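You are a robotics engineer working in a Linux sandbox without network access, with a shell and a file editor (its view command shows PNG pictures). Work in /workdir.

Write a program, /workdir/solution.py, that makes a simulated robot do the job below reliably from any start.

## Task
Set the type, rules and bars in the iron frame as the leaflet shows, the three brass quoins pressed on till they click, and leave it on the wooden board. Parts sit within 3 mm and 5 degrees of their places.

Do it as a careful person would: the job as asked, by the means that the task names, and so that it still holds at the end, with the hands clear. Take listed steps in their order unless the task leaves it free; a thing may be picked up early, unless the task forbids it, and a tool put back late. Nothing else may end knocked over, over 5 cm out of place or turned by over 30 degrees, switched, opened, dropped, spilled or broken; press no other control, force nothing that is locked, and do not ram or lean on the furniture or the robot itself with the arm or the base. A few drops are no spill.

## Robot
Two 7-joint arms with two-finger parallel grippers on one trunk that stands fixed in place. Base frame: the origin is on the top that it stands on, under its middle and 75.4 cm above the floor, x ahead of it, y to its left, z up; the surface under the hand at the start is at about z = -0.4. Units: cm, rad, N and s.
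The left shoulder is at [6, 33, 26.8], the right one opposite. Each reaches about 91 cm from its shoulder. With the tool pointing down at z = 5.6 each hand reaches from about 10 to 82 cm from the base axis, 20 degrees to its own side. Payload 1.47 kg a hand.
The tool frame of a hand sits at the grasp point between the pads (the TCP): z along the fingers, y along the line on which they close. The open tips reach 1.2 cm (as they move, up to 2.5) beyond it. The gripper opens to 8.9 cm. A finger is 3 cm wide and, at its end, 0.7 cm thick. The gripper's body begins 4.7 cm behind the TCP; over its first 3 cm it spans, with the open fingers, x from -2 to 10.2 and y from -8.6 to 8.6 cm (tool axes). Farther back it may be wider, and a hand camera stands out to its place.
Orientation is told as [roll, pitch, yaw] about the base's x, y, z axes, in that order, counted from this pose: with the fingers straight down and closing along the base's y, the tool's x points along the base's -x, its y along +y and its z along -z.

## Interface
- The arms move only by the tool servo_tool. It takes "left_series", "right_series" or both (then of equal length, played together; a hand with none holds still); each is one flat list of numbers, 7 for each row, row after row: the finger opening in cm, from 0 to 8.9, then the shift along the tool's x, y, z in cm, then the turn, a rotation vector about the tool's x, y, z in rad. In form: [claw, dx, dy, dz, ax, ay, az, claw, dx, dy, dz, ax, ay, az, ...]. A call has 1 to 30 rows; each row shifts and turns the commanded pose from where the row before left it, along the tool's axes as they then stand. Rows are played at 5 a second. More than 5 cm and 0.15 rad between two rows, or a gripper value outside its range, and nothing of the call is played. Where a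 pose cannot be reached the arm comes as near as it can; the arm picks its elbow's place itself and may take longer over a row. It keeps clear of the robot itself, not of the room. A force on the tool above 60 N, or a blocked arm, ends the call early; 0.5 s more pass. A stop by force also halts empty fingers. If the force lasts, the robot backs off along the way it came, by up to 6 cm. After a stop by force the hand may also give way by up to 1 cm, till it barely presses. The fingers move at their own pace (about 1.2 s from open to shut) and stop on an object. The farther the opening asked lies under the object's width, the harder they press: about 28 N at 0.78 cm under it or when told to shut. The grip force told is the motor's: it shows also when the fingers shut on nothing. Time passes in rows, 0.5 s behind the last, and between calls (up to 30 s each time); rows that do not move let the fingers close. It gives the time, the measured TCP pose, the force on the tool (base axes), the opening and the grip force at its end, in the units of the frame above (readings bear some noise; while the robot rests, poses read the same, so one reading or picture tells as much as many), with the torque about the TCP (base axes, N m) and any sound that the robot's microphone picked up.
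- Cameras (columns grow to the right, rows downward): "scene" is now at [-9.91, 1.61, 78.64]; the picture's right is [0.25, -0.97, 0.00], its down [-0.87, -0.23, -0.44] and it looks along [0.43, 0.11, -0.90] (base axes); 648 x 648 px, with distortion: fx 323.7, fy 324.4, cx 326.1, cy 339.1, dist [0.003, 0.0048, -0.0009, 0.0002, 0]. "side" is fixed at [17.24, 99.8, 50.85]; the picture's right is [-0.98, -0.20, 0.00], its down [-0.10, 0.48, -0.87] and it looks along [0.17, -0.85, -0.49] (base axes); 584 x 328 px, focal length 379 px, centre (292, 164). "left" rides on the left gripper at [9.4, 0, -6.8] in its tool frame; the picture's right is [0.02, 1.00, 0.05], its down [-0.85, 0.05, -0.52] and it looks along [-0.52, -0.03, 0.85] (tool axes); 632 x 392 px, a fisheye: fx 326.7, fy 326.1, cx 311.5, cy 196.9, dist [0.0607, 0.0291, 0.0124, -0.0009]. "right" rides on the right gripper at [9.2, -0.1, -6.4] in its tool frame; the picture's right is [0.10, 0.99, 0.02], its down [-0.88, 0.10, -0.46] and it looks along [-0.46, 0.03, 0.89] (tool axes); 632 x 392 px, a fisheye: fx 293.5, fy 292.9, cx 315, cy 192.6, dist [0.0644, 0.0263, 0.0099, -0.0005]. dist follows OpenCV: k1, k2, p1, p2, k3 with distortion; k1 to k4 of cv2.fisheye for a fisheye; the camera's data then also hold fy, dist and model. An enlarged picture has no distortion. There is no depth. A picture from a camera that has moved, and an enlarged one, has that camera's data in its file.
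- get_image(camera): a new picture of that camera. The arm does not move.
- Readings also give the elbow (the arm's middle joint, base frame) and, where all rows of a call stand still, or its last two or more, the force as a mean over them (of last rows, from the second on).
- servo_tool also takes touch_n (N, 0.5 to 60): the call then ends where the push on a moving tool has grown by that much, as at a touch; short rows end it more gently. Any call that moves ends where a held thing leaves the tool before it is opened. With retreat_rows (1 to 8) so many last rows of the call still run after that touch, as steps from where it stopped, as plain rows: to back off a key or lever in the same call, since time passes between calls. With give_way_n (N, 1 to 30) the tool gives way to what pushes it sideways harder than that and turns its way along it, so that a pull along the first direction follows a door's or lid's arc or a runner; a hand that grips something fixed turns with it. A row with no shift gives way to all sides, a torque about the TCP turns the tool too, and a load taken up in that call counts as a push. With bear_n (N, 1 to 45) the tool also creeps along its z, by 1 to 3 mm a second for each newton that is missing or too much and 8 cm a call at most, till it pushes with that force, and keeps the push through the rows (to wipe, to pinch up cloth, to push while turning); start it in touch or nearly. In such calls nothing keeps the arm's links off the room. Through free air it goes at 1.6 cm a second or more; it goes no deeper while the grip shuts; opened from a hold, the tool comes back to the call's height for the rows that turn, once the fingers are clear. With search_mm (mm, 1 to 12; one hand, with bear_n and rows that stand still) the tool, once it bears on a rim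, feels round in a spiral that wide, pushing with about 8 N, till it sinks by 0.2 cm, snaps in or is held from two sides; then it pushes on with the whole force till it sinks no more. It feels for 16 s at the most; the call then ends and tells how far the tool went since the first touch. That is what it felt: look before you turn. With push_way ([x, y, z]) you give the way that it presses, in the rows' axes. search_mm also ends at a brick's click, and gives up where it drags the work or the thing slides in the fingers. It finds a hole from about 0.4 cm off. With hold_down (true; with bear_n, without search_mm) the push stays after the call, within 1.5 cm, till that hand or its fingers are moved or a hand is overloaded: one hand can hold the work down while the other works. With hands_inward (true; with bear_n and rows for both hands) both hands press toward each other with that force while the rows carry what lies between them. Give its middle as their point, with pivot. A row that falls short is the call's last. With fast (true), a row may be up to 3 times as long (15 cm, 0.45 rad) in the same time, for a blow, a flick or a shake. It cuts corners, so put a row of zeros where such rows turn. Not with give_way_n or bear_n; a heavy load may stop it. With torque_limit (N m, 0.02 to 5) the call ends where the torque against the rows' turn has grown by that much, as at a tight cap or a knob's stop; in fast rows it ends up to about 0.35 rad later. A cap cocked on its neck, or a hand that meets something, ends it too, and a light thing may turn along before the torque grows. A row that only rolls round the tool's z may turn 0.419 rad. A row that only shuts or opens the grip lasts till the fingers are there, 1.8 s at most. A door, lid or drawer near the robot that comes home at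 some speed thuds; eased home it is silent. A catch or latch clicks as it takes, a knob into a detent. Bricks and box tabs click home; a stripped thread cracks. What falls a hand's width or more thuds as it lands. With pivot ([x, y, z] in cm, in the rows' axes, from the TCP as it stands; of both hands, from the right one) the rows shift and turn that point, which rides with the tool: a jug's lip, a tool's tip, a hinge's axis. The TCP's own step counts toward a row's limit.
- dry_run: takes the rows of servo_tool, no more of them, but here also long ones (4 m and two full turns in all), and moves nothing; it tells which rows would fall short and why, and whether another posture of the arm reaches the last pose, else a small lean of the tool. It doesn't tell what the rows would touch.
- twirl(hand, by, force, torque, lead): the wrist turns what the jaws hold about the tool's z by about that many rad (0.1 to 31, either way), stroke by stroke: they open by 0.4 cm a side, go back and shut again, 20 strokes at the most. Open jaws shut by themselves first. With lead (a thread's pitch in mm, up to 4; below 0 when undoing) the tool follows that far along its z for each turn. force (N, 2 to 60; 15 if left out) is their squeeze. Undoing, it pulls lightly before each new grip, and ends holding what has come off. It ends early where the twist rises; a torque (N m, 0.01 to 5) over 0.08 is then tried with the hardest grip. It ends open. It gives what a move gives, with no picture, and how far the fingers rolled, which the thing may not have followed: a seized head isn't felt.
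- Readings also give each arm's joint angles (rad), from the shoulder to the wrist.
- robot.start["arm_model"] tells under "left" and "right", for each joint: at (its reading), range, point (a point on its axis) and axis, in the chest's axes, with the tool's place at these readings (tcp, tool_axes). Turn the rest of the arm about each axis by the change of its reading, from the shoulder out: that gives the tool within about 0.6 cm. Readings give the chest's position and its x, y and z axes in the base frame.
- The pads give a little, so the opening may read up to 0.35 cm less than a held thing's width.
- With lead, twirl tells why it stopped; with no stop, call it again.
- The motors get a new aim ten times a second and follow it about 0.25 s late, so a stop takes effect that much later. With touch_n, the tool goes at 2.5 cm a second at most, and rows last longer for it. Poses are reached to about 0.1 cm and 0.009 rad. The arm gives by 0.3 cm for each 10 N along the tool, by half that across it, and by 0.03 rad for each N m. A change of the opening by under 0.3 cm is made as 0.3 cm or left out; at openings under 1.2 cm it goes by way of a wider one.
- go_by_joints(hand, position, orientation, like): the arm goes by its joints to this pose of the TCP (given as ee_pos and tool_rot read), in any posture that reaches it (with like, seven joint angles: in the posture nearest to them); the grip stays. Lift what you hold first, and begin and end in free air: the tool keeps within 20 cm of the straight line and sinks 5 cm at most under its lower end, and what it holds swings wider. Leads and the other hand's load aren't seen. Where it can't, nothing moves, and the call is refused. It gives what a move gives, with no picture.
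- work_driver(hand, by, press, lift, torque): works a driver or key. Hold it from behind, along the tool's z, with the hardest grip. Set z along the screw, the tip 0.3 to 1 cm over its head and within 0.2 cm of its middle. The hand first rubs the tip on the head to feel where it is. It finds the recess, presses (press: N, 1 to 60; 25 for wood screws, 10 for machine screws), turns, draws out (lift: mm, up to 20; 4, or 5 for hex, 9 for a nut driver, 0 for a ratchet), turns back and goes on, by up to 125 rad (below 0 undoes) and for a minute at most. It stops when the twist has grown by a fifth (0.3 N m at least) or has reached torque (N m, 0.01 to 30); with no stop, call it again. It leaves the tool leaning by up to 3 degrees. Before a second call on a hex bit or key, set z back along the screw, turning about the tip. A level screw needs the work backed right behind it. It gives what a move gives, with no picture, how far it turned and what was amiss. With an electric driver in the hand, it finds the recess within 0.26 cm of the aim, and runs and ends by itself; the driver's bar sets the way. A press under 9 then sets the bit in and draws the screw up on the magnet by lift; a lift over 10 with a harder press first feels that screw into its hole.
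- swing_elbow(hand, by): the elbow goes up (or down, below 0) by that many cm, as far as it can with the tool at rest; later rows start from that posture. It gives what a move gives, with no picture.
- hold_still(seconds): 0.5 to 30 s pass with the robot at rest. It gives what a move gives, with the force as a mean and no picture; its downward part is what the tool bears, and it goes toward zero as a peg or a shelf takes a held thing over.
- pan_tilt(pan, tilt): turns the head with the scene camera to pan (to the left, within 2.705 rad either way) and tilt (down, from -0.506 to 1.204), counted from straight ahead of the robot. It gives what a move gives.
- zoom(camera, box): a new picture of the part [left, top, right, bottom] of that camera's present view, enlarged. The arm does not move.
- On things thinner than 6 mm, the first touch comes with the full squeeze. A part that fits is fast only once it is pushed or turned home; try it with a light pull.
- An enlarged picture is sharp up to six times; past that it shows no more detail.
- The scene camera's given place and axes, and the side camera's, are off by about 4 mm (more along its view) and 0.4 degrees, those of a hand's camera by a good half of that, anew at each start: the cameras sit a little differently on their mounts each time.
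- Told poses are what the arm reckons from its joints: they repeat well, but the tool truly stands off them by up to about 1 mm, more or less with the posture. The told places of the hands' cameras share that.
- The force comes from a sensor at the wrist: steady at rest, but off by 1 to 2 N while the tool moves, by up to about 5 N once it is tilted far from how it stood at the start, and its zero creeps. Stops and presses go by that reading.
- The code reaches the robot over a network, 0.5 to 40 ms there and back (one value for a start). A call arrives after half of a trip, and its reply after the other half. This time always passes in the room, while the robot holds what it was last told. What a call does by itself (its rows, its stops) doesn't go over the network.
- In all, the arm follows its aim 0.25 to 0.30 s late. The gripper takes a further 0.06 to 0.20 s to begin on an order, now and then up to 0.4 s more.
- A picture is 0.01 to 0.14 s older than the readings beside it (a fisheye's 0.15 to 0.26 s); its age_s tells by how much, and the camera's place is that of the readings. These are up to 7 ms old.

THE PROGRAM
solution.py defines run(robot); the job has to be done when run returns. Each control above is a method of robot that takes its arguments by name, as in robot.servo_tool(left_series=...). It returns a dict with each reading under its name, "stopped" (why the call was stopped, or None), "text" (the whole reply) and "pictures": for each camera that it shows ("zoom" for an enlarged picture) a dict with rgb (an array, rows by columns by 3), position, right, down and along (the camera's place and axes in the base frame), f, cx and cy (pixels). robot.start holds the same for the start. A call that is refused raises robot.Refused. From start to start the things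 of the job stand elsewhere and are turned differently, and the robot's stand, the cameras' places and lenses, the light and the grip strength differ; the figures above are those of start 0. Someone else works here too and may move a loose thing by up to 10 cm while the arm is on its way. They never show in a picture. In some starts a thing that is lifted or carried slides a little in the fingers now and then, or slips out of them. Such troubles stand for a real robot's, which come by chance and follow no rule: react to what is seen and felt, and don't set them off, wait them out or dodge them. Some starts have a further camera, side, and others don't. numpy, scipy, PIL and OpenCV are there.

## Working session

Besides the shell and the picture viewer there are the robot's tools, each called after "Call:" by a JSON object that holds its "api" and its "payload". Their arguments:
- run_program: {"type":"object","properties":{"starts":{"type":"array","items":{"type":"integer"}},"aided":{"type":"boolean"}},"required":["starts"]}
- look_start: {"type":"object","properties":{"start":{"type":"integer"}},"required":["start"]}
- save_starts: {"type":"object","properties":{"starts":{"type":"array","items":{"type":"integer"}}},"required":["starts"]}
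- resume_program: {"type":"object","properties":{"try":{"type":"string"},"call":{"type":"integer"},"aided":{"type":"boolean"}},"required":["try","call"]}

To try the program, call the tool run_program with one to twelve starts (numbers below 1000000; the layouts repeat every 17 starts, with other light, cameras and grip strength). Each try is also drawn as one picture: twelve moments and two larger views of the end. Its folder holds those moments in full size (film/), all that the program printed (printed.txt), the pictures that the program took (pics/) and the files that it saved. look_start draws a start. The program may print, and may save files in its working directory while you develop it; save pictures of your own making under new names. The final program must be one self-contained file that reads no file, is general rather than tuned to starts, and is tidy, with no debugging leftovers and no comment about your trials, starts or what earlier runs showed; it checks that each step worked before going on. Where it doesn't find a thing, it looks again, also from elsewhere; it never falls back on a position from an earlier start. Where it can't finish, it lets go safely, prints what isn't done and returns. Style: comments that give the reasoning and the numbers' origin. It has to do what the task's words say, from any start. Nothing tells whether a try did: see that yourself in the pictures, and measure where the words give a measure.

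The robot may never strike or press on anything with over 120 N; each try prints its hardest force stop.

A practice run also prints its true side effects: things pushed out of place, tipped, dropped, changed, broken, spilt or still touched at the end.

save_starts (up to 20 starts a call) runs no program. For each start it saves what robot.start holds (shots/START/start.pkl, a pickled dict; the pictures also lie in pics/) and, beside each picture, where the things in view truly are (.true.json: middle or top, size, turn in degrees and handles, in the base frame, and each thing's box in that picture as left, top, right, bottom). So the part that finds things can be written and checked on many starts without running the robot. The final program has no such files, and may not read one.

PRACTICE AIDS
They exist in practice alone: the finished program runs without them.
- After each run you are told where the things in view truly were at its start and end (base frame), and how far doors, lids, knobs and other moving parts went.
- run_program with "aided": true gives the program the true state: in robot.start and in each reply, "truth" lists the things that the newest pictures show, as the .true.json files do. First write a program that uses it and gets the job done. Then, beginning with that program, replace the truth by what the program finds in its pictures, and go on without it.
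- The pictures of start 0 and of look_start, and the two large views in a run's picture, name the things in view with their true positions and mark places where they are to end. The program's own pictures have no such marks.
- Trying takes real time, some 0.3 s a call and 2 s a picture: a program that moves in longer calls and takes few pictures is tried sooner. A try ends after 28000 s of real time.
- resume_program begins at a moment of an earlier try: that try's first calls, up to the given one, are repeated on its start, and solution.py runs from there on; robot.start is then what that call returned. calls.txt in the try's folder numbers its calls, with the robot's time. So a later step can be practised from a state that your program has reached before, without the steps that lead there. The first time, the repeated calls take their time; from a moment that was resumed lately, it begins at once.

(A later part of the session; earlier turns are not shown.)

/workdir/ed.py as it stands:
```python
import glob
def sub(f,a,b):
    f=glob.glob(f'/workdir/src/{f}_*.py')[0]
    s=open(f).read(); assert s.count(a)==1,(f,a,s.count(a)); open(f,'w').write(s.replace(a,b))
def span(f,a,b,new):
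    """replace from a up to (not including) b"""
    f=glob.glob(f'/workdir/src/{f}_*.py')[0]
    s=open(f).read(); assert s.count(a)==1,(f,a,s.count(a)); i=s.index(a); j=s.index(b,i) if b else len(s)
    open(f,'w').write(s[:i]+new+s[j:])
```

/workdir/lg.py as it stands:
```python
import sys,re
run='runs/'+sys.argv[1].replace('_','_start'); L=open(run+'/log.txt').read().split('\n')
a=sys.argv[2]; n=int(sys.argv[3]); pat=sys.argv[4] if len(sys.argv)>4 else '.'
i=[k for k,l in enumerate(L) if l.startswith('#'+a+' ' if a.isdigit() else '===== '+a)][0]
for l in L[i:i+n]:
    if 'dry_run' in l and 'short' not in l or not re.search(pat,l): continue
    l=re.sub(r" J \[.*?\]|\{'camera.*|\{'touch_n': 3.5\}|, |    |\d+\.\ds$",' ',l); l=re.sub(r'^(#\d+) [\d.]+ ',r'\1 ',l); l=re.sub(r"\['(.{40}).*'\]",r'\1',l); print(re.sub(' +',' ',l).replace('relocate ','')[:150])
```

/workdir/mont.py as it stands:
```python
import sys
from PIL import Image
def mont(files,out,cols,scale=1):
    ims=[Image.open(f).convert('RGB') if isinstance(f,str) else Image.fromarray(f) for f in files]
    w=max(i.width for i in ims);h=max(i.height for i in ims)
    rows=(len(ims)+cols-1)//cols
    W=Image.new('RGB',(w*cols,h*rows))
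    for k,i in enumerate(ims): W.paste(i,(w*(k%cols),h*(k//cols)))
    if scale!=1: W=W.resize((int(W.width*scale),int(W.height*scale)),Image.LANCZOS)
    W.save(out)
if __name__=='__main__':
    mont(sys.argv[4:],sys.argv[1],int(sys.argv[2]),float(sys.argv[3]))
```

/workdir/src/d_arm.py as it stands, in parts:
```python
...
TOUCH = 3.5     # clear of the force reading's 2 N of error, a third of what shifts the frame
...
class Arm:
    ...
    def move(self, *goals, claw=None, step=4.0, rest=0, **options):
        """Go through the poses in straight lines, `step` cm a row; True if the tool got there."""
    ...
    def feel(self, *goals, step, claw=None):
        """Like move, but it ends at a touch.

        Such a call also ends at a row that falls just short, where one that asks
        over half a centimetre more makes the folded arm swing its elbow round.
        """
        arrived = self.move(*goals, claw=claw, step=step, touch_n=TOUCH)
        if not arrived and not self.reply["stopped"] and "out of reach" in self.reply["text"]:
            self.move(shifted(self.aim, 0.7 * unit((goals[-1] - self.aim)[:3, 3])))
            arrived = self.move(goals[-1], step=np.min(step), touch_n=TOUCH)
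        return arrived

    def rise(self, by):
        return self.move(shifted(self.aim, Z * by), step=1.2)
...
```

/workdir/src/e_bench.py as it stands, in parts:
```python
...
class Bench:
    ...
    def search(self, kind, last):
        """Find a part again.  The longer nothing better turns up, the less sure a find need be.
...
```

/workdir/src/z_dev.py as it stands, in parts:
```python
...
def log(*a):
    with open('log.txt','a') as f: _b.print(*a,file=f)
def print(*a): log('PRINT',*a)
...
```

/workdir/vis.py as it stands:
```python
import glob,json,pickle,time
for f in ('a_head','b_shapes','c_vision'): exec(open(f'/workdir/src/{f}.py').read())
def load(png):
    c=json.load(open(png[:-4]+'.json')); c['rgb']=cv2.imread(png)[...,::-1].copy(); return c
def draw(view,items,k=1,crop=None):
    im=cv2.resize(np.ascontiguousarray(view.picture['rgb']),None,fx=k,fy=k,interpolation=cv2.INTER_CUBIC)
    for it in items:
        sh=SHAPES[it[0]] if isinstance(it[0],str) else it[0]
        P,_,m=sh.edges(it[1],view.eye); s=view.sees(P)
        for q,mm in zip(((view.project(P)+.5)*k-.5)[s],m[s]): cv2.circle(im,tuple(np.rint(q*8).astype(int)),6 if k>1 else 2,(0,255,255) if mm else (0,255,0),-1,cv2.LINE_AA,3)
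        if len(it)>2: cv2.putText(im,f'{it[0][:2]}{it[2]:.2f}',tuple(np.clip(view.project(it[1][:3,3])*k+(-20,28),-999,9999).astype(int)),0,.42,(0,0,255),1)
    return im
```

Call:
{"api": "run_program", "payload": {"starts": [189,191,192,193,195,197,199,201,202,203]}}

```text
start 189: the program ran to its end; ended at 1076 s after 721 calls; force stops 0; side effects: none; picture: runs/031_start189/film.png
truly, at the start (base frame, cm): iron frame middle [30.7, -6.3, 1.8], turned -77.0 degrees; wooden board top [32.6, -5.9, -0.1], turned -77.0 degrees; wooden rule middle [45.5, -25.6, 1.9], turned 104.0 degrees; star ornament middle [26.7, 17.0, 1.9], turned 117.0 degrees; wood letter n middle [41.6, 9.0, 1.9], turned -129.0 degrees; wood letter e middle [35.8, 11.7, 1.9], turned 14.0 degrees; wood letter p middle [25.4, 27.9, 1.9], turned 95.0 degrees; wood letter o middle [32.8, 29.9, 1.9], turned 136.0 degrees; star ornament middle [5.7, 10.1, 1.1], turned -86.0 degrees; wooden rule middle [42.3, -24.7, 1.9], turned 105.0 degrees; wood letter o middle [17.1, 26.5, 1.9], turned 96.0 degrees; wood letter i middle [21.2, 7.6, 1.9], turned -77.0 degrees; wood letter d middle [28.6, 9.3, 1.9], turned -77.0 degrees; wood letter u middle [32.7, 22.0, 1.9], turned 104.0 degrees; wood letter t middle [41.7, 15.1, 1.9], turned 23.0 degrees; wood letter s middle [16.4, 21.2, 1.9], turned 103.0 degrees
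truly, at the end (base frame, cm): iron frame middle [30.8, -6.3, 1.8], turned -77.0 degrees; wooden board top [32.6, -5.9, -0.1], turned -77.0 degrees; wooden rule middle [27.1, -5.4, 2.4], turned 103.0 degrees; star ornament middle [32.9, 3.1, 2.4], turned 103.0 degrees; wood letter n middle [33.5, 0.5, 2.4], turned -77.0 degrees; wood letter e middle [34.1, -2.4, 2.4], turned -77.0 degrees; wood letter p middle [34.7, -5.0, 2.4], turned -77.0 degrees; wood letter o middle [28.1, 1.4, 2.4], turned 103.0 degrees; star ornament middle [36.0, -10.5, 2.4], turned -77.0 degrees; wooden rule middle [32.0, -4.3, 2.4], turned 103.0 degrees; wood letter o middle [35.4, -7.9, 2.4], turned 103.0 degrees; wood letter i middle [28.6, -0.8, 2.4], turned -77.0 degrees; wood letter d middle [29.1, -3.0, 2.4], turned -77.0 degrees; wood letter u middle [29.8, -6.0, 2.4], turned -77.0 degrees; wood letter t middle [30.5, -8.8, 2.4], turned -77.0 degrees; wood letter s middle [31.1, -11.4, 2.4], turned 103.0 degrees
set 20

start 191: the simulator could not run this start; take another

start 192: the program ran to its end; ended at 1039 s after 709 calls; force stops 0; side effects: none; picture: runs/031_start192/film.png
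truly, at the start (base frame, cm): iron frame middle [27.6, -7.7, 1.4], turned -89.0 degrees; wooden board top [29.5, -7.7, -0.5], turned -89.0 degrees; wooden rule middle [39.8, -28.6, 1.5], turned 104.0 degrees; star ornament middle [28.3, 14.4, 1.5], turned 31.0 degrees; wood letter n middle [37.3, 20.6, 1.5], turned -90.0 degrees; wood letter e middle [39.5, -0.6, 1.5], turned -173.0 degrees; wood letter p middle [19.8, 27.9, 1.5], turned -100.0 degrees; wood letter o middle [40.6, 7.9, 1.5], turned -88.0 degrees; star ornament middle [21.3, 16.3, 1.5], turned -118.0 degrees; wooden rule middle [34.4, -30.7, 1.5], turned 94.0 degrees; wood letter o middle [34.9, 29.0, 1.5], turned -107.0 degrees; wood letter i middle [21.2, 8.4, 1.5], turned -89.0 degrees; wood letter d middle [35.8, 8.7, 1.5], turned 104.0 degrees; wood letter u middle [28.4, 28.7, 1.5], turned -173.0 degrees; wood letter t middle [22.0, 21.7, 1.5], turned 36.0 degrees; wood letter s middle [29.7, 20.1, 1.5], turned 163.0 degrees
truly, at the end (base frame, cm): iron frame middle [27.7, -7.7, 1.4], turned -89.0 degrees; wooden board top [29.5, -7.7, -0.5], turned -89.0 degrees; wooden rule middle [24.3, -6.0, 2.0], turned 91.0 degrees; star ornament middle [31.7, 1.0, 2.0], turned 91.0 degrees; wood letter n middle [31.7, -1.7, 2.0], turned -89.0 degrees; wood letter e middle [31.8, -4.6, 2.0], turned -89.0 degrees; wood letter p middle [31.8, -7.2, 2.0], turned -89.0 degrees; wood letter o middle [31.8, -10.3, 2.0], turned -89.0 degrees; star ornament middle [31.9, -12.9, 2.0], turned -89.0 degrees; wooden rule middle [29.3, -6.0, 2.0], turned 91.0 degrees; wood letter o middle [26.7, 0.4, 2.0], turned -89.0 degrees; wood letter i middle [26.7, -1.9, 2.0], turned -89.0 degrees; wood letter d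 middle [26.8, -4.1, 2.0], turned -89.0 degrees; wood letter u middle [26.8, -7.2, 2.0], turned -89.0 degrees; wood letter t middle [26.8, -10.0, 2.0], turned -89.0 degrees; wood letter s middle [26.9, -12.7, 2.0], turned 91.0 degrees
set 20

start 193: the program ran to its end; ended at 1037 s after 701 calls; force stops 0; side effects: none; picture: runs/031_start193/film.png
truly, at the start (base frame, cm): iron frame middle [25.7, 10.7, 1.6], turned -105.0 degrees; wooden board top [27.6, 10.2, -0.3], turned -105.0 degrees; wooden rule middle [31.4, -10.1, 1.7], turned 76.0 degrees; star ornament middle [39.6, 15.6, 1.7], turned 178.0 degrees; wood letter n middle [43.3, 38.2, 1.7], turned -116.0 degrees; wood letter e middle [14.4, 42.6, 0.9], turned 0.0 degrees; wood letter p middle [34.1, 33.8, 1.7], turned 45.0 degrees; wood letter o middle [39.1, 21.7, 1.7], turned 133.0 degrees; star ornament middle [25.0, 32.8, 1.7], turned 75.0 degrees; wooden rule middle [27.8, -11.4, 1.7], turned 75.0 degrees; wood letter o middle [40.0, 8.8, 1.7], turned -163.0 degrees; wood letter i middle [23.4, 27.1, 1.7], turned -105.0 degrees; wood letter d middle [31.0, 25.0, 1.7], turned -105.0 degrees; wood letter u middle [27.3, 45.7, 1.7], turned 70.0 degrees; wood letter t middle [40.8, 27.4, 1.7], turned 53.0 degrees; wood letter s middle [37.1, 39.8, 1.7], turned 77.0 degrees
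truly, at the end (base frame, cm): iron frame middle [25.7, 10.7, 1.6], turned -105.0 degrees; wooden board top [27.6, 10.2, -0.3], turned -105.0 degrees; wooden rule middle [27.7, 11.9, 2.2], turned 75.0 degrees; star ornament middle [32.0, 18.0, 2.2], turned -105.0 degrees; wood letter n middle [31.3, 15.4, 2.2], turned -105.0 degrees; wood letter e middle [30.5, 12.6, 2.2], turned -105.0 degrees; wood letter p middle [29.8, 10.0, 2.2], turned -105.0 degrees; wood letter o middle [27.0, 18.7, 2.2], turned -105.0 degrees; star ornament middle [28.4, 4.5, 2.2], turned 75.0 degrees; wooden rule middle [22.9, 13.2, 2.2], turned 75.0 degrees; wood letter o middle [29.1, 7.1, 2.2], turned -105.0 degrees; wood letter i middle [26.4, 16.5, 2.2], turned -105.0 degrees; wood letter d middle [25.8, 14.3, 2.2], turned -105.0 degrees; wood letter u middle [25.0, 11.4, 2.2], turned -105.0 degrees; wood letter t middle [24.3, 8.6, 2.2], turned -105.0 degrees; wood letter s middle [23.6, 6.0, 2.2], turned 75.0 degrees
set 20

start 195: the program ran to its end; ended at 1267 s after 793 calls; force stops 0; side effects: none; picture: runs/031_start195/film.png
truly, at the start (base frame, cm): iron frame middle [25.6, 11.4, 1.7], turned -104.0 degrees; wooden board top [27.5, 10.9, -0.2], turned -104.0 degrees; wooden rule middle [35.4, 4.5, 1.9], turned 79.0 degrees; star ornament middle [32.2, 32.8, 1.9], turned 79.0 degrees; wood letter n middle [25.2, 43.9, 1.9], turned 165.0 degrees; wood letter e middle [13.8, 42.5, 1.0], turned 158.0 degrees; wood letter p middle [40.8, 27.4, 1.9], turned 71.0 degrees; wood letter o middle [41.0, 18.6, 1.9], turned -54.0 degrees; star ornament middle [23.6, 35.3, 1.9], turned 94.0 degrees; wooden rule middle [28.7, -11.6, 1.9], turned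 81.0 degrees; wood letter o middle [33.8, 45.0, 1.9], turned 169.0 degrees; wood letter i middle [23.1, 27.9, 1.9], turned -104.0 degrees; wood letter d middle [30.7, 26.0, 1.9], turned -104.0 degrees; wood letter u middle [43.8, 40.4, 1.9], turned -17.0 degrees; wood letter t middle [40.1, 34.2, 1.9], turned -120.0 degrees; wood letter s middle [35.1, 37.2, 1.9], turned 77.0 degrees
truly, at the end (base frame, cm): iron frame middle [25.6, 11.4, 1.7], turned -104.0 degrees; wooden board top [27.5, 10.9, -0.2], turned -104.0 degrees; wooden rule middle [32.5, 11.4, 2.4], turned 76.0 degrees; star ornament middle [31.7, 18.8, 2.4], turned 76.0 degrees; wood letter n middle [31.1, 16.2, 2.4], turned 76.0 degrees; wood letter e middle [30.4, 13.4, 2.4], turned -104.0 degrees; wood letter p middle [29.7, 10.8, 2.4], turned -104.0 degrees; wood letter o middle [29.0, 7.8, 2.4], turned -104.0 degrees; star ornament middle [28.4, 5.3, 2.4], turned 76.0 degrees; wooden rule middle [22.8, 13.8, 2.4], turned 76.0 degrees; wood letter o middle [26.7, 19.5, 2.4], turned 76.0 degrees; wood letter i middle [26.2, 17.2, 2.4], turned -104.0 degrees; wood letter d middle [25.6, 15.0, 2.4], turned -104.0 degrees; wood letter u middle [24.9, 12.1, 2.4], turned -104.0 degrees; wood letter t middle [24.2, 9.3, 2.4], turned -104.0 degrees; wood letter s middle [23.6, 6.7, 2.4], turned 76.0 degrees
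set 20

start 197: the program ran to its end; ended at 1191 s after 830 calls; force stops 0; side effects: none; picture: runs/031_start197/film.png
truly, at the start (base frame, cm): iron frame middle [30.5, 4.6, 0.9], turned -80.0 degrees; wooden board top [32.4, 4.9, -0.9], turned -80.0 degrees; wooden rule middle [44.8, -16.2, 1.1], turned 104.0 degrees; star ornament middle [28.6, 27.7, 1.1], turned 37.0 degrees; wood letter n middle [16.6, 35.9, 1.1], turned -65.0 degrees; wood letter e middle [27.1, 33.2, 1.1], turned -85.0 degrees; wood letter p middle [43.5, 10.6, 1.1], turned -100.0 degrees; wood letter o middle [37.6, 21.1, 1.1], turned -52.0 degrees; star ornament middle [21.6, 26.9, 1.1], turned -128.0 degrees; wooden rule middle [40.5, -15.1, 1.1], turned 88.0 degrees; wood letter o middle [42.0, 21.8, 1.1], turned 173.0 degrees; wood letter i middle [21.9, 19.5, 1.1], turned -80.0 degrees; wood letter d middle [29.2, 20.8, 1.1], turned -80.0 degrees; wood letter u middle [25.6, 40.5, 1.1], turned 132.0 degrees; wood letter t middle [36.1, 33.9, 1.1], turned 160.0 degrees; wood letter s middle [19.8, 31.9, 1.1], turned 100.0 degrees
truly, at the end (base frame, cm): iron frame middle [30.6, 4.7, 0.9], turned -80.0 degrees; wooden board top [32.4, 4.9, -0.9], turned -80.0 degrees; wooden rule middle [27.0, 5.7, 1.6], turned 100.0 degrees; star ornament middle [33.2, 13.9, 1.6], turned 100.0 degrees; wood letter n middle [33.7, 11.2, 1.6], turned -80.0 degrees; wood letter e middle [34.2, 8.4, 1.6], turned -80.0 degrees; wood letter p middle [34.6, 5.7, 1.6], turned -80.0 degrees; wood letter o middle [35.1, 2.7, 1.6], turned -80.0 degrees; star ornament middle [35.6, 0.1, 1.6], turned -80.0 degrees; wooden rule middle [36.8, 7.4, 1.6], turned 100.0 degrees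; wood letter o middle [28.4, 12.5, 1.6], turned 100.0 degrees; wood letter i middle [28.8, 10.2, 1.6], turned -80.0 degrees; wood letter d middle [29.1, 8.0, 1.6], turned -80.0 degrees; wood letter u middle [29.7, 5.0, 1.6], turned -80.0 degrees; wood letter t middle [30.1, 2.2, 1.6], turned -80.0 degrees; wood letter s middle [30.6, -0.5, 1.6], turned 100.0 degrees
set 20

start 199: the program ran to its end; ended at 1055 s after 726 calls; force stops 0; side effects: none; picture: runs/031_start199/film.png
truly, at the start (base frame, cm): iron frame middle [28.8, -4.5, 1.7], turned -89.0 degrees; wooden board top [30.8, -4.5, -0.2], turned -89.0 degrees; wooden rule middle [40.6, -23.9, 1.9], turned 89.0 degrees; star ornament middle [29.9, 16.7, 1.9], turned 102.0 degrees; wood letter n middle [43.6, 2.5, 1.9], turned -125.0 degrees; wood letter e middle [3.2, 22.0, 1.0], turned 150.0 degrees; wood letter p middle [22.8, 29.1, 1.9], turned 11.0 degrees; wood letter o middle [36.9, 12.1, 1.9], turned 176.0 degrees; star ornament middle [20.7, 19.2, 1.9], turned 107.0 degrees; wooden rule middle [37.3, -27.5, 1.9], turned -100.0 degrees; wood letter o middle [37.3, 27.3, 1.9], turned 25.0 degrees; wood letter i middle [22.1, 10.6, 1.9], turned -89.0 degrees; wood letter d middle [30.0, 10.8, 1.9], turned -89.0 degrees; wood letter u middle [37.2, 18.2, 1.9], turned -91.0 degrees; wood letter t middle [28.9, 30.0, 1.9], turned -144.0 degrees; wood letter s middle [29.8, 22.7, 1.9], turned 35.0 degrees
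truly, at the end (base frame, cm): iron frame middle [28.9, -4.5, 1.7], turned -89.0 degrees; wooden board top [30.8, -4.5, -0.2], turned -89.0 degrees; wooden rule middle [35.5, -2.7, 2.4], turned 91.0 degrees; star ornament middle [32.9, 4.2, 2.4], turned 91.0 degrees; wood letter n middle [32.9, 1.5, 2.4], turned -89.0 degrees; wood letter e middle [33.0, -1.4, 2.4], turned -89.0 degrees; wood letter p middle [33.0, -4.0, 2.4], turned -89.0 degrees; wood letter o middle [33.1, -7.1, 2.4], turned 91.0 degrees; star ornament middle [33.1, -9.7, 2.4], turned 91.0 degrees; wooden rule middle [25.5, -2.9, 2.4], turned -89.0 degrees; wood letter o middle [27.8, 3.6, 2.4], turned -89.0 degrees; wood letter i middle [27.9, 1.3, 2.4], turned -89.0 degrees; wood letter d middle [27.9, -1.0, 2.4], turned -89.0 degrees; wood letter u middle [28.0, -4.0, 2.4], turned -89.0 degrees; wood letter t middle [28.1, -6.9, 2.4], turned -89.0 degrees; wood letter s middle [28.1, -9.6, 2.4], turned 91.0 degrees
set 20

start 201: the program ran to its end; ended at 974 s after 652 calls; force stops 0; side effects: none; picture: runs/031_start201/film.png
truly, at the start (base frame, cm): iron frame middle [29.8, -1.7, 1.2], turned -83.0 degrees; wooden board top [31.7, -1.4, -0.7], turned -83.0 degrees; wooden rule middle [45.0, -22.0, 1.3], turned 107.0 degrees; star ornament middle [28.3, 21.9, 1.3], turned -74.0 degrees; wood letter n middle [34.5, 34.5, 1.3], turned 116.0 degrees; wood letter e middle [19.0, 25.6, 1.3], turned 85.0 degrees; wood letter p middle [20.8, 31.0, 1.3], turned -24.0 degrees; wood letter o middle [43.5, 3.9, 1.3], turned -140.0 degrees; star ornament middle [22.9, 19.5, 1.3], turned 65.0 degrees; wooden rule middle [40.1, -23.5, 1.3], turned 90.0 degrees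; wood letter o middle [35.0, 26.5, 1.3], turned 71.0 degrees; wood letter i middle [21.8, 13.5, 1.3], turned -83.0 degrees; wood letter d middle [39.1, 13.7, 1.3], turned 144.0 degrees; wood letter u middle [26.0, 33.4, 1.3], turned -152.0 degrees; wood letter t middle [28.7, 27.9, 1.3], turned 11.0 degrees; wood letter s middle [37.3, 19.8, 1.3], turned -33.0 degrees
truly, at the end (base frame, cm): iron frame middle [29.8, -1.6, 1.2], turned -83.0 degrees; wooden board top [31.7, -1.4, -0.7], turned -83.0 degrees; wooden rule middle [26.2, -0.4, 1.8], turned 97.0 degrees; star ornament middle [34.5, -6.4, 1.8], turned -83.0 degrees; wood letter n middle [33.2, 4.7, 1.8], turned 97.0 degrees; wood letter e middle [33.5, 1.9, 1.8], turned -83.0 degrees; wood letter p middle [33.8, -0.8, 1.8], turned -83.0 degrees; wood letter o middle [34.2, -3.8, 1.8], turned -83.0 degrees; star ornament middle [32.9, 7.4, 1.8], turned 97.0 degrees; wooden rule middle [31.2, 0.2, 1.8], turned 97.0 degrees; wood letter o middle [28.0, 6.3, 1.8], turned 97.0 degrees; wood letter i middle [28.3, 4.0, 1.8], turned -83.0 degrees; wood letter d middle [28.5, 1.8, 1.8], turned -83.0 degrees; wood letter u middle [28.9, -1.2, 1.8], turned -83.0 degrees; wood letter t middle [29.2, -4.1, 1.8], turned -83.0 degrees; wood letter s middle [29.5, -6.8, 1.8], turned -83.0 degrees
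set 20

start 202: the program ran to its end; ended at 1208 s after 826 calls; force stops 0; side effects: none; picture: runs/031_start202/film.png
truly, at the start (base frame, cm): iron frame middle [30.0, -6.3, 1.5], turned -93.0 degrees; wooden board top [32.0, -6.4, -0.3], turned -93.0 degrees; wooden rule middle [40.3, -29.3, 1.7], turned 89.0 degrees; star ornament middle [46.8, 2.2, 1.7], turned -30.0 degrees; wood letter n middle [38.8, 8.2, 1.7], turned 120.0 degrees; wood letter e middle [8.9, 20.3, 0.9], turned -120.0 degrees; wood letter p middle [25.5, 26.3, 1.7], turned 15.0 degrees; wood letter o middle [42.5, -11.1, 1.7], turned 97.0 degrees; star ornament middle [26.0, 16.4, 1.7], turned -72.0 degrees; wooden rule middle [36.4, -28.9, 1.7], turned -100.0 degrees; wood letter o middle [43.2, 27.0, 1.7], turned 170.0 degrees; wood letter i middle [24.4, 9.7, 1.7], turned -93.0 degrees; wood letter d middle [32.4, 9.3, 1.7], turned -93.0 degrees; wood letter u middle [41.6, 15.9, 1.7], turned 26.0 degrees; wood letter t middle [35.4, 27.7, 1.7], turned 45.0 degrees; wood letter s middle [31.9, 19.3, 1.7], turned -98.0 degrees
truly, at the end (base frame, cm): iron frame middle [30.1, -6.2, 1.5], turned -93.0 degrees; wooden board top [32.0, -6.4, -0.3], turned -93.0 degrees; wooden rule middle [26.8, -4.4, 2.2], turned 87.0 degrees; star ornament middle [34.7, 2.2, 2.2], turned -93.0 degrees; wood letter n middle [34.5, -0.5, 2.2], turned 87.0 degrees; wood letter e middle [34.4, -3.4, 2.2], turned -93.0 degrees; wood letter p middle [34.2, -6.1, 2.2], turned -93.0 degrees; wood letter o middle [34.1, -9.1, 2.2], turned 87.0 degrees; star ornament middle [33.9, -11.8, 2.2], turned -93.0 degrees; wooden rule middle [31.8, -4.7, 2.2], turned -93.0 degrees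; wood letter o middle [29.7, 1.9, 2.2], turned 87.0 degrees; wood letter i middle [29.5, -0.4, 2.2], turned -93.0 degrees; wood letter d middle [29.4, -2.7, 2.2], turned -93.0 degrees; wood letter u middle [29.3, -5.7, 2.2], turned -93.0 degrees; wood letter t middle [29.1, -8.6, 2.2], turned -93.0 degrees; wood letter s middle [29.0, -11.2, 2.2], turned -93.0 degrees
set 20

start 203: the program ran to its end; ended at 1188 s after 795 calls; force stops 0; side effects: none; picture: runs/031_start203/film.png
truly, at the start (base frame, cm): iron frame middle [26.4, 9.2, 1.5], turned -105.0 degrees; wooden board top [28.2, 8.7, -0.4], turned -105.0 degrees; wooden rule middle [33.9, -12.7, 1.6], turned 61.0 degrees; star ornament middle [44.1, 20.3, 1.6], turned -104.0 degrees; wood letter n middle [42.7, 32.4, 1.6], turned 52.0 degrees; wood letter e middle [29.3, 37.4, 1.6], turned 121.0 degrees; wood letter p middle [36.7, 42.0, 1.6], turned 81.0 degrees; wood letter o middle [40.4, 5.0, 1.6], turned 47.0 degrees; star ornament middle [23.8, 32.7, 1.6], turned 94.0 degrees; wooden rule middle [28.1, -12.8, 1.6], turned 75.0 degrees; wood letter o middle [39.0, 28.5, 1.6], turned -28.0 degrees; wood letter i middle [24.5, 25.5, 1.6], turned -105.0 degrees; wood letter d middle [42.5, 40.8, 1.6], turned -169.0 degrees; wood letter u middle [41.5, 13.1, 1.6], turned -178.0 degrees; wood letter t middle [27.6, 42.7, 1.6], turned 87.0 degrees; wood letter s middle [33.5, 33.3, 1.6], turned 10.0 degrees
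truly, at the end (base frame, cm): iron frame middle [26.4, 9.2, 1.5], turned -105.0 degrees; wooden board top [28.2, 8.7, -0.4], turned -105.0 degrees; wooden rule middle [23.6, 11.7, 2.1], turned 75.0 degrees; star ornament middle [32.7, 16.5, 2.1], turned -105.0 degrees; wood letter n middle [32.0, 13.9, 2.1], turned 75.0 degrees; wood letter e middle [31.2, 11.1, 2.1], turned -105.0 degrees; wood letter p middle [30.6, 8.5, 2.1], turned -105.0 degrees; wood letter o middle [29.8, 5.6, 2.1], turned 75.0 degrees; star ornament middle [29.1, 3.0, 2.1], turned 75.0 degrees; wooden rule middle [28.5, 10.4, 2.1], turned 75.0 degrees; wood letter o middle [27.7, 17.3, 2.1], turned -105.0 degrees; wood letter i middle [27.1, 15.0, 2.1], turned -105.0 degrees; wood letter d middle [26.5, 12.9, 2.1], turned -105.0 degrees; wood letter u middle [25.8, 9.9, 2.1], turned -105.0 degrees; wood letter t middle [25.0, 7.1, 2.1], turned -105.0 degrees; wood letter s middle [24.3, 4.6, 2.1], turned -105.0 degrees
set 20
```

```bash
cd /workdir; cp -r src src_031; for d in runs/031*; do [ -f $d/log.txt ] && echo "$(basename $d | cut -c10-) $(awk '/^#/{c=$1} /PRINT/{printf "%s %s; ", c, substr($0,7,55)} />>/{printf "%s; ", $2}' $d/log.txt | sed 's/#[0-9]* The forme.*//' | cut -c1-300) $(grep -E "^FINAL" $d/log.txt | tr -d ' ' | sed 's/0\././g' | cut -c8-) $(tail -1 $d/log.txt)"; done; ls runs/031_start189; cat truths.py | head -12 | cut -c1-150
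```

```text
189 #165 the fingers met something on the way down to the P; check_set; #203 the fingers met something on the way down to the P; check_set;  [[.03,.01,.09],[.05,-.03,.03],[.01,.0,-.06],[-.01,-.04,.04],[.1,.03,-.12]] real 1766 cpu 200
191 #591 the quoin is not where it was; check_set; #632 the quoin did not come along; check_set; #732 the quoin does not find its pin; put_aside; #834 the quoin does not find its pin; put_aside; #922 the quoin does not find its pin; put_aside; #1010 the quoin does not find its pin; put_aside;  [[.0,-.01,.15],[.09,.02,.12],[-.01,.03,-.01],[.05,.02,.03],[.03,.02,.01]] #1151 1582.1 R [27.59, -9.55, 14.02] [0, 0, 112] F [-0.9, 0.0, -1.0] w 8.86 0.0 J [0.8, 0.0, 2.0] {'hand': 'right', 'position': [27.62840365222823, -9.536683738730133, 14.042], 'like': [0.8260686190801019, 0.0, 0.0, 2.4, 0.0, 0.9, 2.000941802377354], 'orientation': [-0.0012011149029819146, -0.0005977667643670692, 1.966720188279413]}  
192 #235 the star is not where it was; check_set;  [[-.02,.01,.15],[.04,-.08,.07],[.0,-.01,.04],[-.02,.0,.09],[.02,-.01,-.03]] real 1666 cpu 139
193  [[.03,-.01,.1],[.07,-.02,.06],[.04,-.02,.05],[.01,-.03,-.1],[-.0,.01,-.03]] real 1681 cpu 116
195 #350 the finger did not get behind the O; check_set; #386 the finger did not get behind the O; check_set; #618 the long bar did not come along; check_set;  [[.01,-.11,.11],[.07,-.02,.12],[-.0,-.02,-.03],[-.02,-.01,.02],[-.01,.01,.03]] real 2088 cpu 277
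197 check_set; check_set; #626 the long bar is not where it was put; check_set; #688 the short bar is not where it was put; check_set;  [[.07,-.02,.08],[.08,-.05,.06],[-.01,-.04,-.07],[-.03,-.04,-.05],[-.0,.0,.02]] real 1943 cpu 201
199 #646 the quoin is not where it was; check_set;  [[-.01,-.07,.11],[.08,-.0,.05],[-.01,-.03,-.04],[.03,-.02,-.06],[.02,-.03,-.04]] real 1793 cpu 130
201 #83 the star is not where it was; check_set;  [[.02,-.03,.13],[.03,-.05,.12],[.01,-.03,.03],[.02,-.03,.01],[.03,-.01,-.02]] real 1631 cpu 143
202 #122 the N did not come along; check_set; check_set; #630 the fingers met something on the way down to the quoin; check_set; #671 the fingers met something on the way down to the quoin; check_set;  [[-.02,-.01,.15],[.07,-.07,.07],[.04,-.04,-.02],[-.01,-.04,.0],[.02,-.02,.01]] real 1924 cpu 217
203 #97 the star does not come down to the frame's floor; put_aside; #410 the fingers met something on the way down to the I; check_set;  [[.03,-.09,.11],[.04,.01,.1],[-.01,-.02,-.08],[.01,-.02,-.05],[-.0,-.01,.03]] real 1935 cpu 159
calls.txt
film
film.png
fits.pkl
log.txt
pics
printed.txt
solution.py
state.pkl
import json,os,numpy as np
def truth(s):
    T={}
    for c in ['scene','left','right','side']:
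        f=f'shots/{s}/pics/000_{c}.true.json'
        if os.path.exists(f):
            for t in json.load(open(f))['things']:
                T[(t['name'],tuple(t.get('centre',t.get('top'))))]=t
    return [T[k] for k in sorted(T)]
if __name__=='__main__':
    S=sorted((int(s) for s in os.listdir('shots')),key=lambda s:(s%17,s))
    sizes=set()
```

```bash
cd /workdir && grep -E "QUOIN|INHAND quoin|SLID quoin|PRINT|look_for|GAPS.*bar" runs/031_start191/log.txt | awk '/QUOIN/{printf "%s ", $NF; next} {print}' | cut -c1-170; python3 lg.py 031_191 660 22 | cut -c1-100
```

```text
    GAPS long bar [1.79 0.11] -0.0
    GAPS long bar [-0.03  0.08] -0.1
    GAPS short bar [0.66 1.54] 4.5
    GAPS short bar [ 0.6  -0.02] 3.6
    GAPS short bar [0.06 0.04] 0.5
PRINT the quoin is not where it was
    look_for quoin (27.70 -31.39 0.62 y-102.5 t0) 0.74 21.7s
PRINT the quoin did not come along
    look_for quoin (29.78 -31.41 0.62 y-63.5 t0) 0.73 19.7s
    INHAND quoin -0.1 0 0.65
0.55 1.49 0.59 0.71 0.95 0.56 0.57 1.45 1.46 1.05 1.21 1.78 1.78 1.45 1.76 1.46 1.45 1.76 1.78 PRINT the quoin does not find its pin
    INHAND quoin -0.12 0 0.78
    INHAND quoin -0.18 0 0.7
1.73 1.43 1.74 0.97 0.59 1.71 1.72 1.45 1.46 1.71 1.71 1.71 1.69 1.45 1.7 0.82 0.98 1.68 1.66 PRINT the quoin does not find its pin
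    INHAND quoin -0.15 0 0.56
    INHAND quoin -0.07 0 0.68
1.79 0.79 1.78 0.79 0.76 0.8 0.71 1.47 1.48 1.77 1.21 0.77 0.77 1.48 1.79 0.92 1.46 1.75 1.76 PRINT the quoin does not find its pin
    INHAND quoin -0.12 0 0.68
    INHAND quoin -0.11 0 0.73
1.78 0.53 1.77 1.77 0.55 1.78 1.77 1.06 1.48 1.76 1.78 0.77 0.77 1.47 1.76 0.78 0.78 1.24 1.48 PRINT the quoin does not find its pin
    INHAND quoin -0.14 0 0.71
    INHAND quoin 0.12 0 0.59
0.28     INHAND quoin -0.02 0 0.52
0.51 0.77 1.01 0.12     INHAND quoin 0.0 0 0.57
0.89 0.74 0.83 0.29 
#660 R [30.06 -28.15 14.05] [0 0 77] F [-1.0 0.1 -0.9] w 8.86 0.1 
#661 get_image 
 quoin (21.45 -33.17 0.62 y0.0 t0) 0.82 d0.04 
 look_for quoin (29.78 -31.41 0.62 y-63.5 t0) 0.73 
 >> check_set []
===== quoin 2
#663 R [30.05 -28.15 14.05] [0 0 77] F [-1.0 0.1 -1.0] w 8.86 0.0 
#664 R [30.05 -28.15 14.05] [0 0 77] F [-1.1 0.0 -1.0] w 8.86 0.1 
#665 R [30.04 -28.16 13.97] [0 0 76] F [-0.9 0.2 -0.8] w 8.86 0.1 {'hand': 'right' 'position': [30.0
 choose_grasp right h147 tilt-0 w1.4 o2.56 (29.78 -31.41 0.62 y-63.5 t0) 
#667 R [29.74 -31.44 11.12] [0 0 147] F [-0.9 -0.1 -0.6] w 2.52 0.2 
#668 get_image 
 quoin (29.77 -31.40 0.62 y-63.5 t0) 0.66 d0.01 
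 choose_grasp right h147 tilt-0 w1.4 o2.56 (29.77 -31.40 0.62 y-63.5 t0) 
#669 R [29.79 -31.46 8.13] [0 0 146] F [-0.9 0.0 -0.7] w 2.52 0.1 
#670 get_image 
 quoin (29.77 -31.42 0.62 y-63.5 t0) 0.53 d0.02 
 choose_grasp right h147 tilt-0 w1.4 o2.56 (29.77 -31.42 0.62 y-63.5 t0) 
#671 R [29.78 -31.44 5.16] [0 0 147] F [-1.0 0.0 -0.7] w 2.52 0.0 
#672 R [29.78 -31.44 5.16] [0 0 147] F [-1.0 -0.1 -0.8] w 1.4 17.9 
```

```bash
cd /workdir && cat > t19.py <<'E'
import re,sys,numpy as np
L=open(f'runs/{sys.argv[1]}/log.txt').read().split('\n'); o=[]
P=np.array([(-6.44, -6.04), (3.16, -6.04), (8.66, 1.61)])
def out():
    global o
    if o: print(fr,hd,' '.join('%d,%d:%.2f'%t for t in sorted(o)))
    o=[]
for i,l in enumerate(L):
    m=re.search(r'relocate frame \((\S+) (\S+) \S+ y(\S+) t.*\) (\S+)',l)
    if m: out(); fr=[float(x) for x in m.groups()]
    if 'QUOIN' in l:
        p=np.array(eval(re.search(r'\[.*?\]',L[i-1])[0]))[:2]-fr[:2]; a=np.radians(fr[2]); q=np.array([[np.cos(a),np.sin(a)],[-np.sin(a),np.cos(a)]])@p
        k=np.argmin(np.linalg.norm(P-q,axis=1)); d=(q-P[k])*100; d=(d[1],d[0]) if k<2 else (-d[0],d[1])
        hd=L[i-1].split()[0]+re.findall(r'\[.*?\]',L[i-1])[1]+re.search(r'w \S+',L[i-1])[0]
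        o.append((*d,float(l.split()[-1])))
out()
E
python3 t19.py 031_start191
```

```text
[27.54, -9.53, -88.1, 0.62] #731[0, 0, -178]w 1.4 -38,-3:1.45 -27,10:1.46 -23,-17:1.45 -21,0:1.49 -18,36:1.45 -13,-36:1.46 -3,13:0.95 3,30:1.78 8,-7:0.56 8,-19:0.71 9,-1:0.55 11,-33:1.78 13,12:0.57 19,3:0.59 22,-34:1.76 23,-13:1.05 24,34:1.78 34,17:1.21 51,1:1.76
[27.56, -9.54, -88.1, 0.72] #833[0, -15, 2]w 1.4 -94,0:1.45 -80,12:1.46 -77,-16:1.45 -70,40:0.98 -69,0:1.43 -61,-42:0.82 -60,-13:0.97 -55,11:0.59 -49,-1:1.73 -48,42:1.69 -44,-43:1.71 -39,-23:1.71 -34,20:1.72 -29,33:1.66 -26,-37:1.68 -24,1:1.74 -21,19:1.71 -12,-14:1.71 -7,-3:1.70
[27.63, -9.53, -88.3, 0.52] #921[0, 0, -58]w 1.4 -35,-10:1.48 -28,13:1.48 -28,35:1.46 -26,-18:1.47 -10,-36:0.92 -8,-4:0.79 -5,19:0.76 -5,-22:0.79 -3,0:1.79 -2,37:0.77 -1,-23:0.80 2,-39:0.77 11,13:0.71 13,5:1.78 17,16:1.21 18,35:1.76 23,-39:1.75 30,-14:1.77 35,3:1.79
[27.69, -9.55, -88.4, 0.57] #1009[0, 0, -118]w 1.37 -37,1:1.47 -35,12:1.48 -24,-15:1.06 -18,31:0.78 -15,-35:0.78 -12,-3:0.53 -10,11:0.55 -9,-14:1.77 -6,3:1.78 0,-33:0.77 0,34:0.77 6,-24:1.24 9,-10:1.78 11,21:1.77 15,-1:1.77 18,27:1.48 27,17:1.78 30,-17:1.76 34,2:1.76
[27.6, -9.62, -88.4, 0.68] #1046[0, 0, 122]w 1.37 0,-1:0.28
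[27.66, -9.54, -88.7, 0.71] #1090[0, 14, 121]w 1.37 -34,-40:0.77 -28,-52:0.12 -24,-42:0.51 -16,-36:1.01
[27.59, -9.54, -88.2, 0.58] #1122[0, 0, 92]w 1.4 -5,20:0.83 -1,-1:0.89 0,-2:0.29 2,-18:0.74
```

```bash
cd /workdir; python3 lg.py 031_189 164 7 | cut -c1-110;  python3 lg.py 031_189 202 8 | cut -c1-110; python3 lg.py 031_189 204 70 'choose|touch|look_for' | cut -c1-100; echo; python3 lg.py 031_195 347 9 | grep -v "frame (" | cut -c1-130; python3 lg.py 031_195 386 1; echo; python3 lg.py 031_202 629 6 | cut -c1-110; python3 lg.py 031_202 670 6 | cut -c1-110; python3 fv.py 031 189:164,202:629 1 2
```

```text
#164 L [25.26 27.93 6.32] [0 0 -175] F [-0.1 0.0 0.4] w 3.97 0.1 ["left hand out of reach approached as far as
#165 L [25.26 27.93 6.32] [0 0 -175] F [-0.3 0.3 0.6] w 3.97 0.1 ["left hand out of reach approached as far as
PRINT the fingers met something on the way down to the P
===== P 1
#166 L [25.26 27.93 6.31] [0 0 -175] F [-0.2 0.1 0.5] w 4.35 0.0 
#167 L [25.31 27.88 10.8] [0 0 -175] F [-0.3 0.3 0.0] w 4.35 0.1 
#168 L [25.32 27.88 10.79] [0 0 -175] F [-0.4 0.2 0.2] w 8.83 0.0 
#202 L [25.31 27.86 6.26] [0 0 -85] F [-0.3 -0.4 0.3] w 5.36 0.0 ["left hand out of reach approached as far as
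#203 L [25.31 27.86 6.26] [0 0 -85] F [-0.4 -0.5 0.0] w 5.36 0.0 ["left hand out of reach approached as far as
PRINT the fingers met something on the way down to the P
===== P 2
#204 L [25.31 27.86 6.26] [0 0 -85] F [-0.1 -0.3 0.3] w 5.76 0.0 
#205 L [25.26 27.82 10.79] [0 0 -85] F [-0.2 0.0 0.1] w 5.76 0.0 
#206 L [25.26 27.82 10.78] [0 0 -85] F [-0.3 0.0 0.2] w 8.83 0.0 
#207 R [30.49 -53.64 26.03] [0 0 -130] F [-0.3 0.1 0.0] w 8.83 0.0 
 look_for P (25.28 27.87 0.72 y94.7 t0) 1.04 
 choose_grasp left h95 tilt0 w4.2 o5.40 (25.28 27.87 0.72 y94.7 t0) 
 choose_grasp left h95 tilt0 w4.2 o5.40 (25.31 27.91 0.72 y94.5 t0) 
 choose_grasp left h95 tilt0 w4.2 o5.40 (25.32 27.97 0.72 y94.9 t0) 
#236 L [25.33 27.96 3.67] [0 0 95] F [-0.2 0.5 0.4] w 5.36 0.0 
#241 L [33.23 -5.72 4.15] [0 0 -77] F [-0.2 0.2 0.5] w 4.19 21.6 ["stopped in row 12 (left hand): th
#242 L [33.23 -5.62 4.23] [0 0 -77] F [-0.3 0.4 -0.3] w 4.19 21.1 

#347 L [26.77 19.26 6.98] [-11 0 76] F [-0.5 0.2 0.1] w 8.85 0.0 
#348 L [26.8 19.26 6.67] [-11 0 76] F [-0.3 0.0 0.3] w 8.85 0.0 ["left hand out of reach approached as far as the arm can: row 2 (
#349 L [26.81 19.25 6.68] [-11 0 76] F [0.0 -0.1 -0.1] w 8.85 0.0 ["left hand out of reach approached as far as the arm can: row 1
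#350 L [26.81 19.25 6.68] [-11 0 76] F [-0.4 0.0 0.2] w 8.85 0.0 ["left hand out of reach approached as far as the arm can: row 1 
PRINT the finger did not get behind the O
===== O 1
#351 L [26.81 19.25 6.68] [-11 0 76] F [-0.5 0.0 0.3] w 8.85 0.1 
#352 L [26.74 19.28 10.78] [-12 0 76] F [-0.2 0.0 -0.2] w 8.85 0.1 
#353 L [26.72 19.28 10.75] [-11 0 76] F [-0.4 0.0 0.1] w 8.85 0.1 
#386 L [26.75 19.16 6.34] [11 0 -104] F [-0.7 0.1 0.3] w 8.85 0.1 ["left hand out of reach approached as far as the arm can: row 1 (row 1: the arm wou

#629 R [22.25 -22.44 7.66] [0 0 -180] F [0.1 0.2 -0.1] w 2.6 0.0 ["right hand out of reach approached as far a
#630 R [22.25 -22.44 7.66] [0 0 -180] F [0.2 0.1 -0.2] w 2.6 0.2 ["right hand out of reach approached as far a
PRINT the fingers met something on the way down to the quoin
===== quoin 1
#631 L [30.42 53.61 25.97] [0 0 130] F [1.2 -1.0 -0.6] w 8.85 0.0 
#632 L [30.42 53.61 25.97] [0 0 130] F [1.4 -0.8 -0.6] w 8.85 0.1 
#670 R [22.22 -22.45 7.65] [0 0 100] F [-0.2 -0.1 -0.1] w 2.52 0.0 ["right hand out of reach approached as far
#671 R [22.22 -22.45 7.65] [0 0 100] F [0.0 -0.1 -0.3] w 2.52 0.1 ["right hand out of reach approached as far 
PRINT the fingers met something on the way down to the quoin
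===== quoin 2
#672 L [30.53 53.63 26.0] [0 0 130] F [0.8 -0.9 -0.7] w 8.85 0.1 
#673 L [30.53 53.63 26.0] [0 0 130] F [1.0 -0.6 -0.5] w 8.85 0.1 Traceback (most recent call last):
  File "/workdir/fv.py", line 27, in <module>
    v,F=getview(run,abs(c)); ims.append(draw(v,[(f[3],f[5],f[6]) for f in F if c>0],k))
        ~~~~~~~^^^^^^^^^^^^
  File "/workdir/fv.py", line 19, in getview
    v=View(load(picmap(run)[c])); F=[f for f in fits(run) if f[0]==c]
                ~~~~~~~~~~~^^^
KeyError: 164
```

View /workdir/v/a.png

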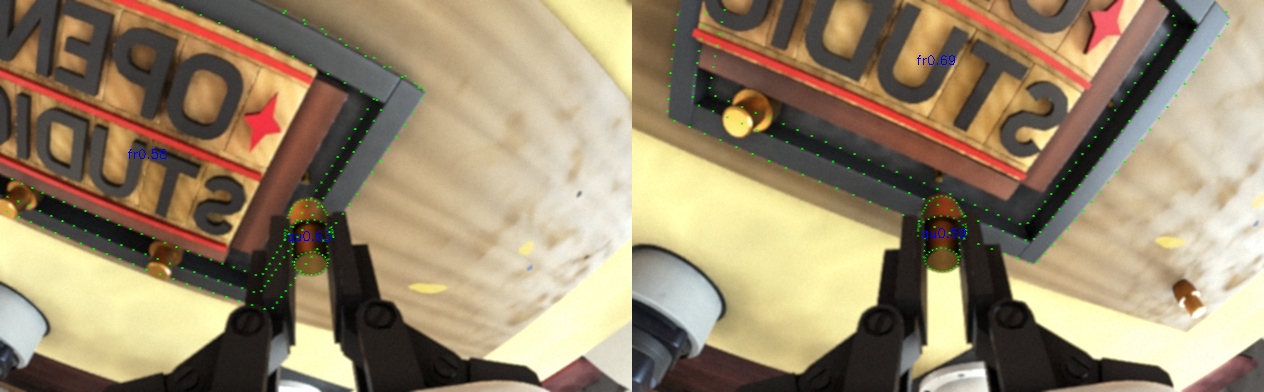

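```bash
cd /workdir && cat > e1.py <<'E'
from ed import *
span('d','''        Such a call also ends at a row''','''        return arrived

    def rise''','''        Near its base the folded arm may stall on the way down, with the elbow on the wrong
        side.  It swings the elbow over by itself if it starts some 2 cm higher.
        """
        arrived = self.move(*goals, claw=claw, step=step, touch_n=TOUCH)
        if not arrived and not self.reply["stopped"] and "out of reach" in self.reply["text"]:
            stall = self.aim
            self.rise(3)
            arrived = self.move(stall, goals[-1], step=(1, np.min(step)), touch_n=TOUCH)
''')
E
python3 e1.py; python3 lg.py 031_197 616 22 | grep -v "frame (" | cut -c1-100;  python3 lg.py 031_197 683 12 | grep -v "frame (" | cut -c1-100; grep look_for runs/031_start197/log.txt; python3 fv.py 031 197:626,197:688 1 2
```

```text
#616 R [26.63 -0.33 6.19] [11 0 9] F [0.7 0.3 -0.3] w 8.88 0.0 
#617 R [26.59 -0.32 3.71] [11 0 9] F [0.6 0.0 0.0] w 8.88 0.0 
#618 R [26.35 1.73 3.77] [11 0 9] F [0.8 -1.2 -0.2] w 8.88 0.0 
#619 R [26.35 1.52 7.29] [11 0 10] F [1.0 0.2 -0.5] w 8.88 0.1 
#620 get_image 
 long bar (25.71 5.53 0.48 y99.5 t0) 0.82 d0.07 
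 GAPS long bar [-0.04 0.28] -0.1
#622 R [28.81 5.99 6.17] [12 0 -80] F [0.7 0.3 -0.1] w 8.88 0.1 
#623 R [28.84 6.05 3.76] [12 0 -80] F [0.9 0.3 -0.1] w 8.88 0.1 
#624 R [29.53 6.19 3.73] [11 0 -80] F [-0.9 -0.7 0.1] w 8.88 0.6 
#625 R [29.23 6.14 7.27] [12 0 -80] F [0.7 0.2 0.0] w 8.88 0.1 
#626 get_image 
 long bar (26.02 5.40 0.48 y99.7 t0) 0.38 d0.18 
 long bar (26.02 5.40 0.48 y99.7 t0) 0.38 d0.18 
PRINT the long bar is not where it was put
===== long bar 1
#627 L [30.29 53.6 25.97] [0 0 130] F [0.8 0.1 -0.4] w 8.88 0.1 
#683 R [27.0 -4.15 4.06] [0 0 -166] F [0.3 0.1 1.0] w 1.2 21.3 ["stopped in row 12 (right hand): the
#684 R [26.99 -4.14 4.06] [0 0 -165] F [0.1 0.2 0.7] w 1.51 0.0 
#685 R [26.97 -4.13 7.62] [0 0 -165] F [0.5 0.1 0.5] w 1.51 0.0 
#687 R [30.55 -3.59 7.23] [11 0 -80] F [0.8 0.4 -0.3] w 8.88 0.1 
#688 get_image 
 short bar (32.02 -2.93 0.48 y14.5 t0) 0.39 d0.05 
 short bar (32.03 -2.92 0.48 y14.5 t0) 0.40 d0.04 
PRINT the short bar is not where it was put
===== short bar 1
    look_for long bar (26.00 5.50 0.45 y99.9 t0) 0.84 37.9s
    look_for short bar (32.05 -2.85 0.48 y14.5 t0) 0.76 30.0s
```

View /workdir/v/a.png

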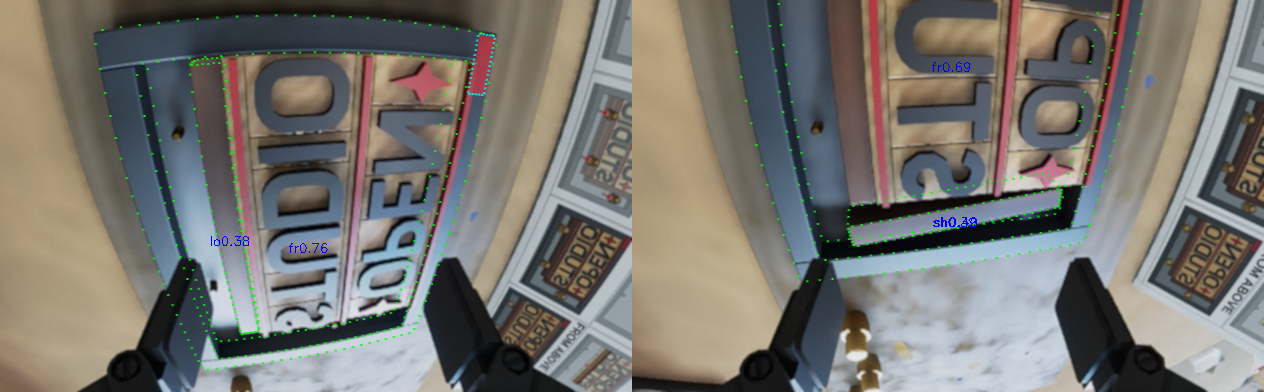

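```bash
cd /workdir && python3 lg.py 031_203 76 32 'touch|stopped|reach|SLID|choose' | cut -c1-110 | head -8; python3 lg.py 031_203 406 8 | cut -c1-110; for d in runs/031*; do echo -n "$(basename $d | cut -c10-): "; grep -E "QUOIN|GAPS.*bar" $d/log.txt | awk '/QUOIN/{printf "%s ", $NF; next} {printf "%s", substr($2,1,1)}' | cut -c1-60; echo; done | grep .
```

```text
 choose_grasp left h166 tilt29 w2.1 o3.30 (44.10 20.24 0.53 y75.8 t0) 
 choose_grasp left h166 tilt29 w2.1 o3.30 (44.14 20.36 0.50 y76.1 t0) 
 choose_grasp left h166 tilt29 w2.1 o3.30 (44.12 20.34 0.50 y76.0 t0) 
#84 L [43.19 20.52 4.07] [0 29 166] F [-0.7 0.0 1.0] w 3.23 0.0 
#89 L [30.8 15.3 7.41] [0 29 165] F [-0.9 0.2 0.4] w 2.09 27.2 ['stops so far: 1' "stopped in row 2 (left hand
#93 L [30.4 15.1 7.46] [0 29 165] F [-1.0 0.1 0.6] w 2.09 27.4 ['stops so far: 2' "stopped in row 2 (left hand
#406 L [24.5 25.63 6.53] [0 0 165] F [-0.5 -0.4 0.3] w 2.6 0.0 ['stops so far: 3'] 
#407 get_image 
 I (24.53 25.54 0.50 y75.3 t0) 0.84 d0.02 
 choose_grasp left h165 tilt0 w1.4 o2.60 (24.53 25.54 0.50 y75.3 t0) 
#408 L [24.53 25.53 6.08] [0 0 165] F [-0.2 -0.5 0.3] w 2.6 0.1 ["left hand out of reach approached as far as 
#409 L [24.54 25.53 6.1] [0 0 165] F [-0.3 -0.7 0.3] w 2.6 0.1 ["left hand out of reach approached as far as t
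#410 L [24.54 25.53 6.1] [0 0 165] F [-0.4 -0.7 0.4] w 2.6 0.1 ["left hand out of reach approached as far as t
PRINT the fingers met something on the way down to the I
189: lllsss0.12 0.1 0.03 
191: llsss0.55 1.49 0.59 0.71 0.95 0.56 0.57 1.45 1.46 1.05 1.21 
192: lllsss0.12 0.14 0.1 
193: lllsss0.09 0.12 0.12 
195: llsss0.24 0.2 0.11 
197: llllsss0.12 0.15 0.13 
199: llsss1.79 0.74 1.77 0.58 0.14 0.16 0.14 
201: lllsss0.14 0.03 0.01 
202: lllsss0.12 0.04 0.13 
203: llsss0.14 0.14 0.15 
```

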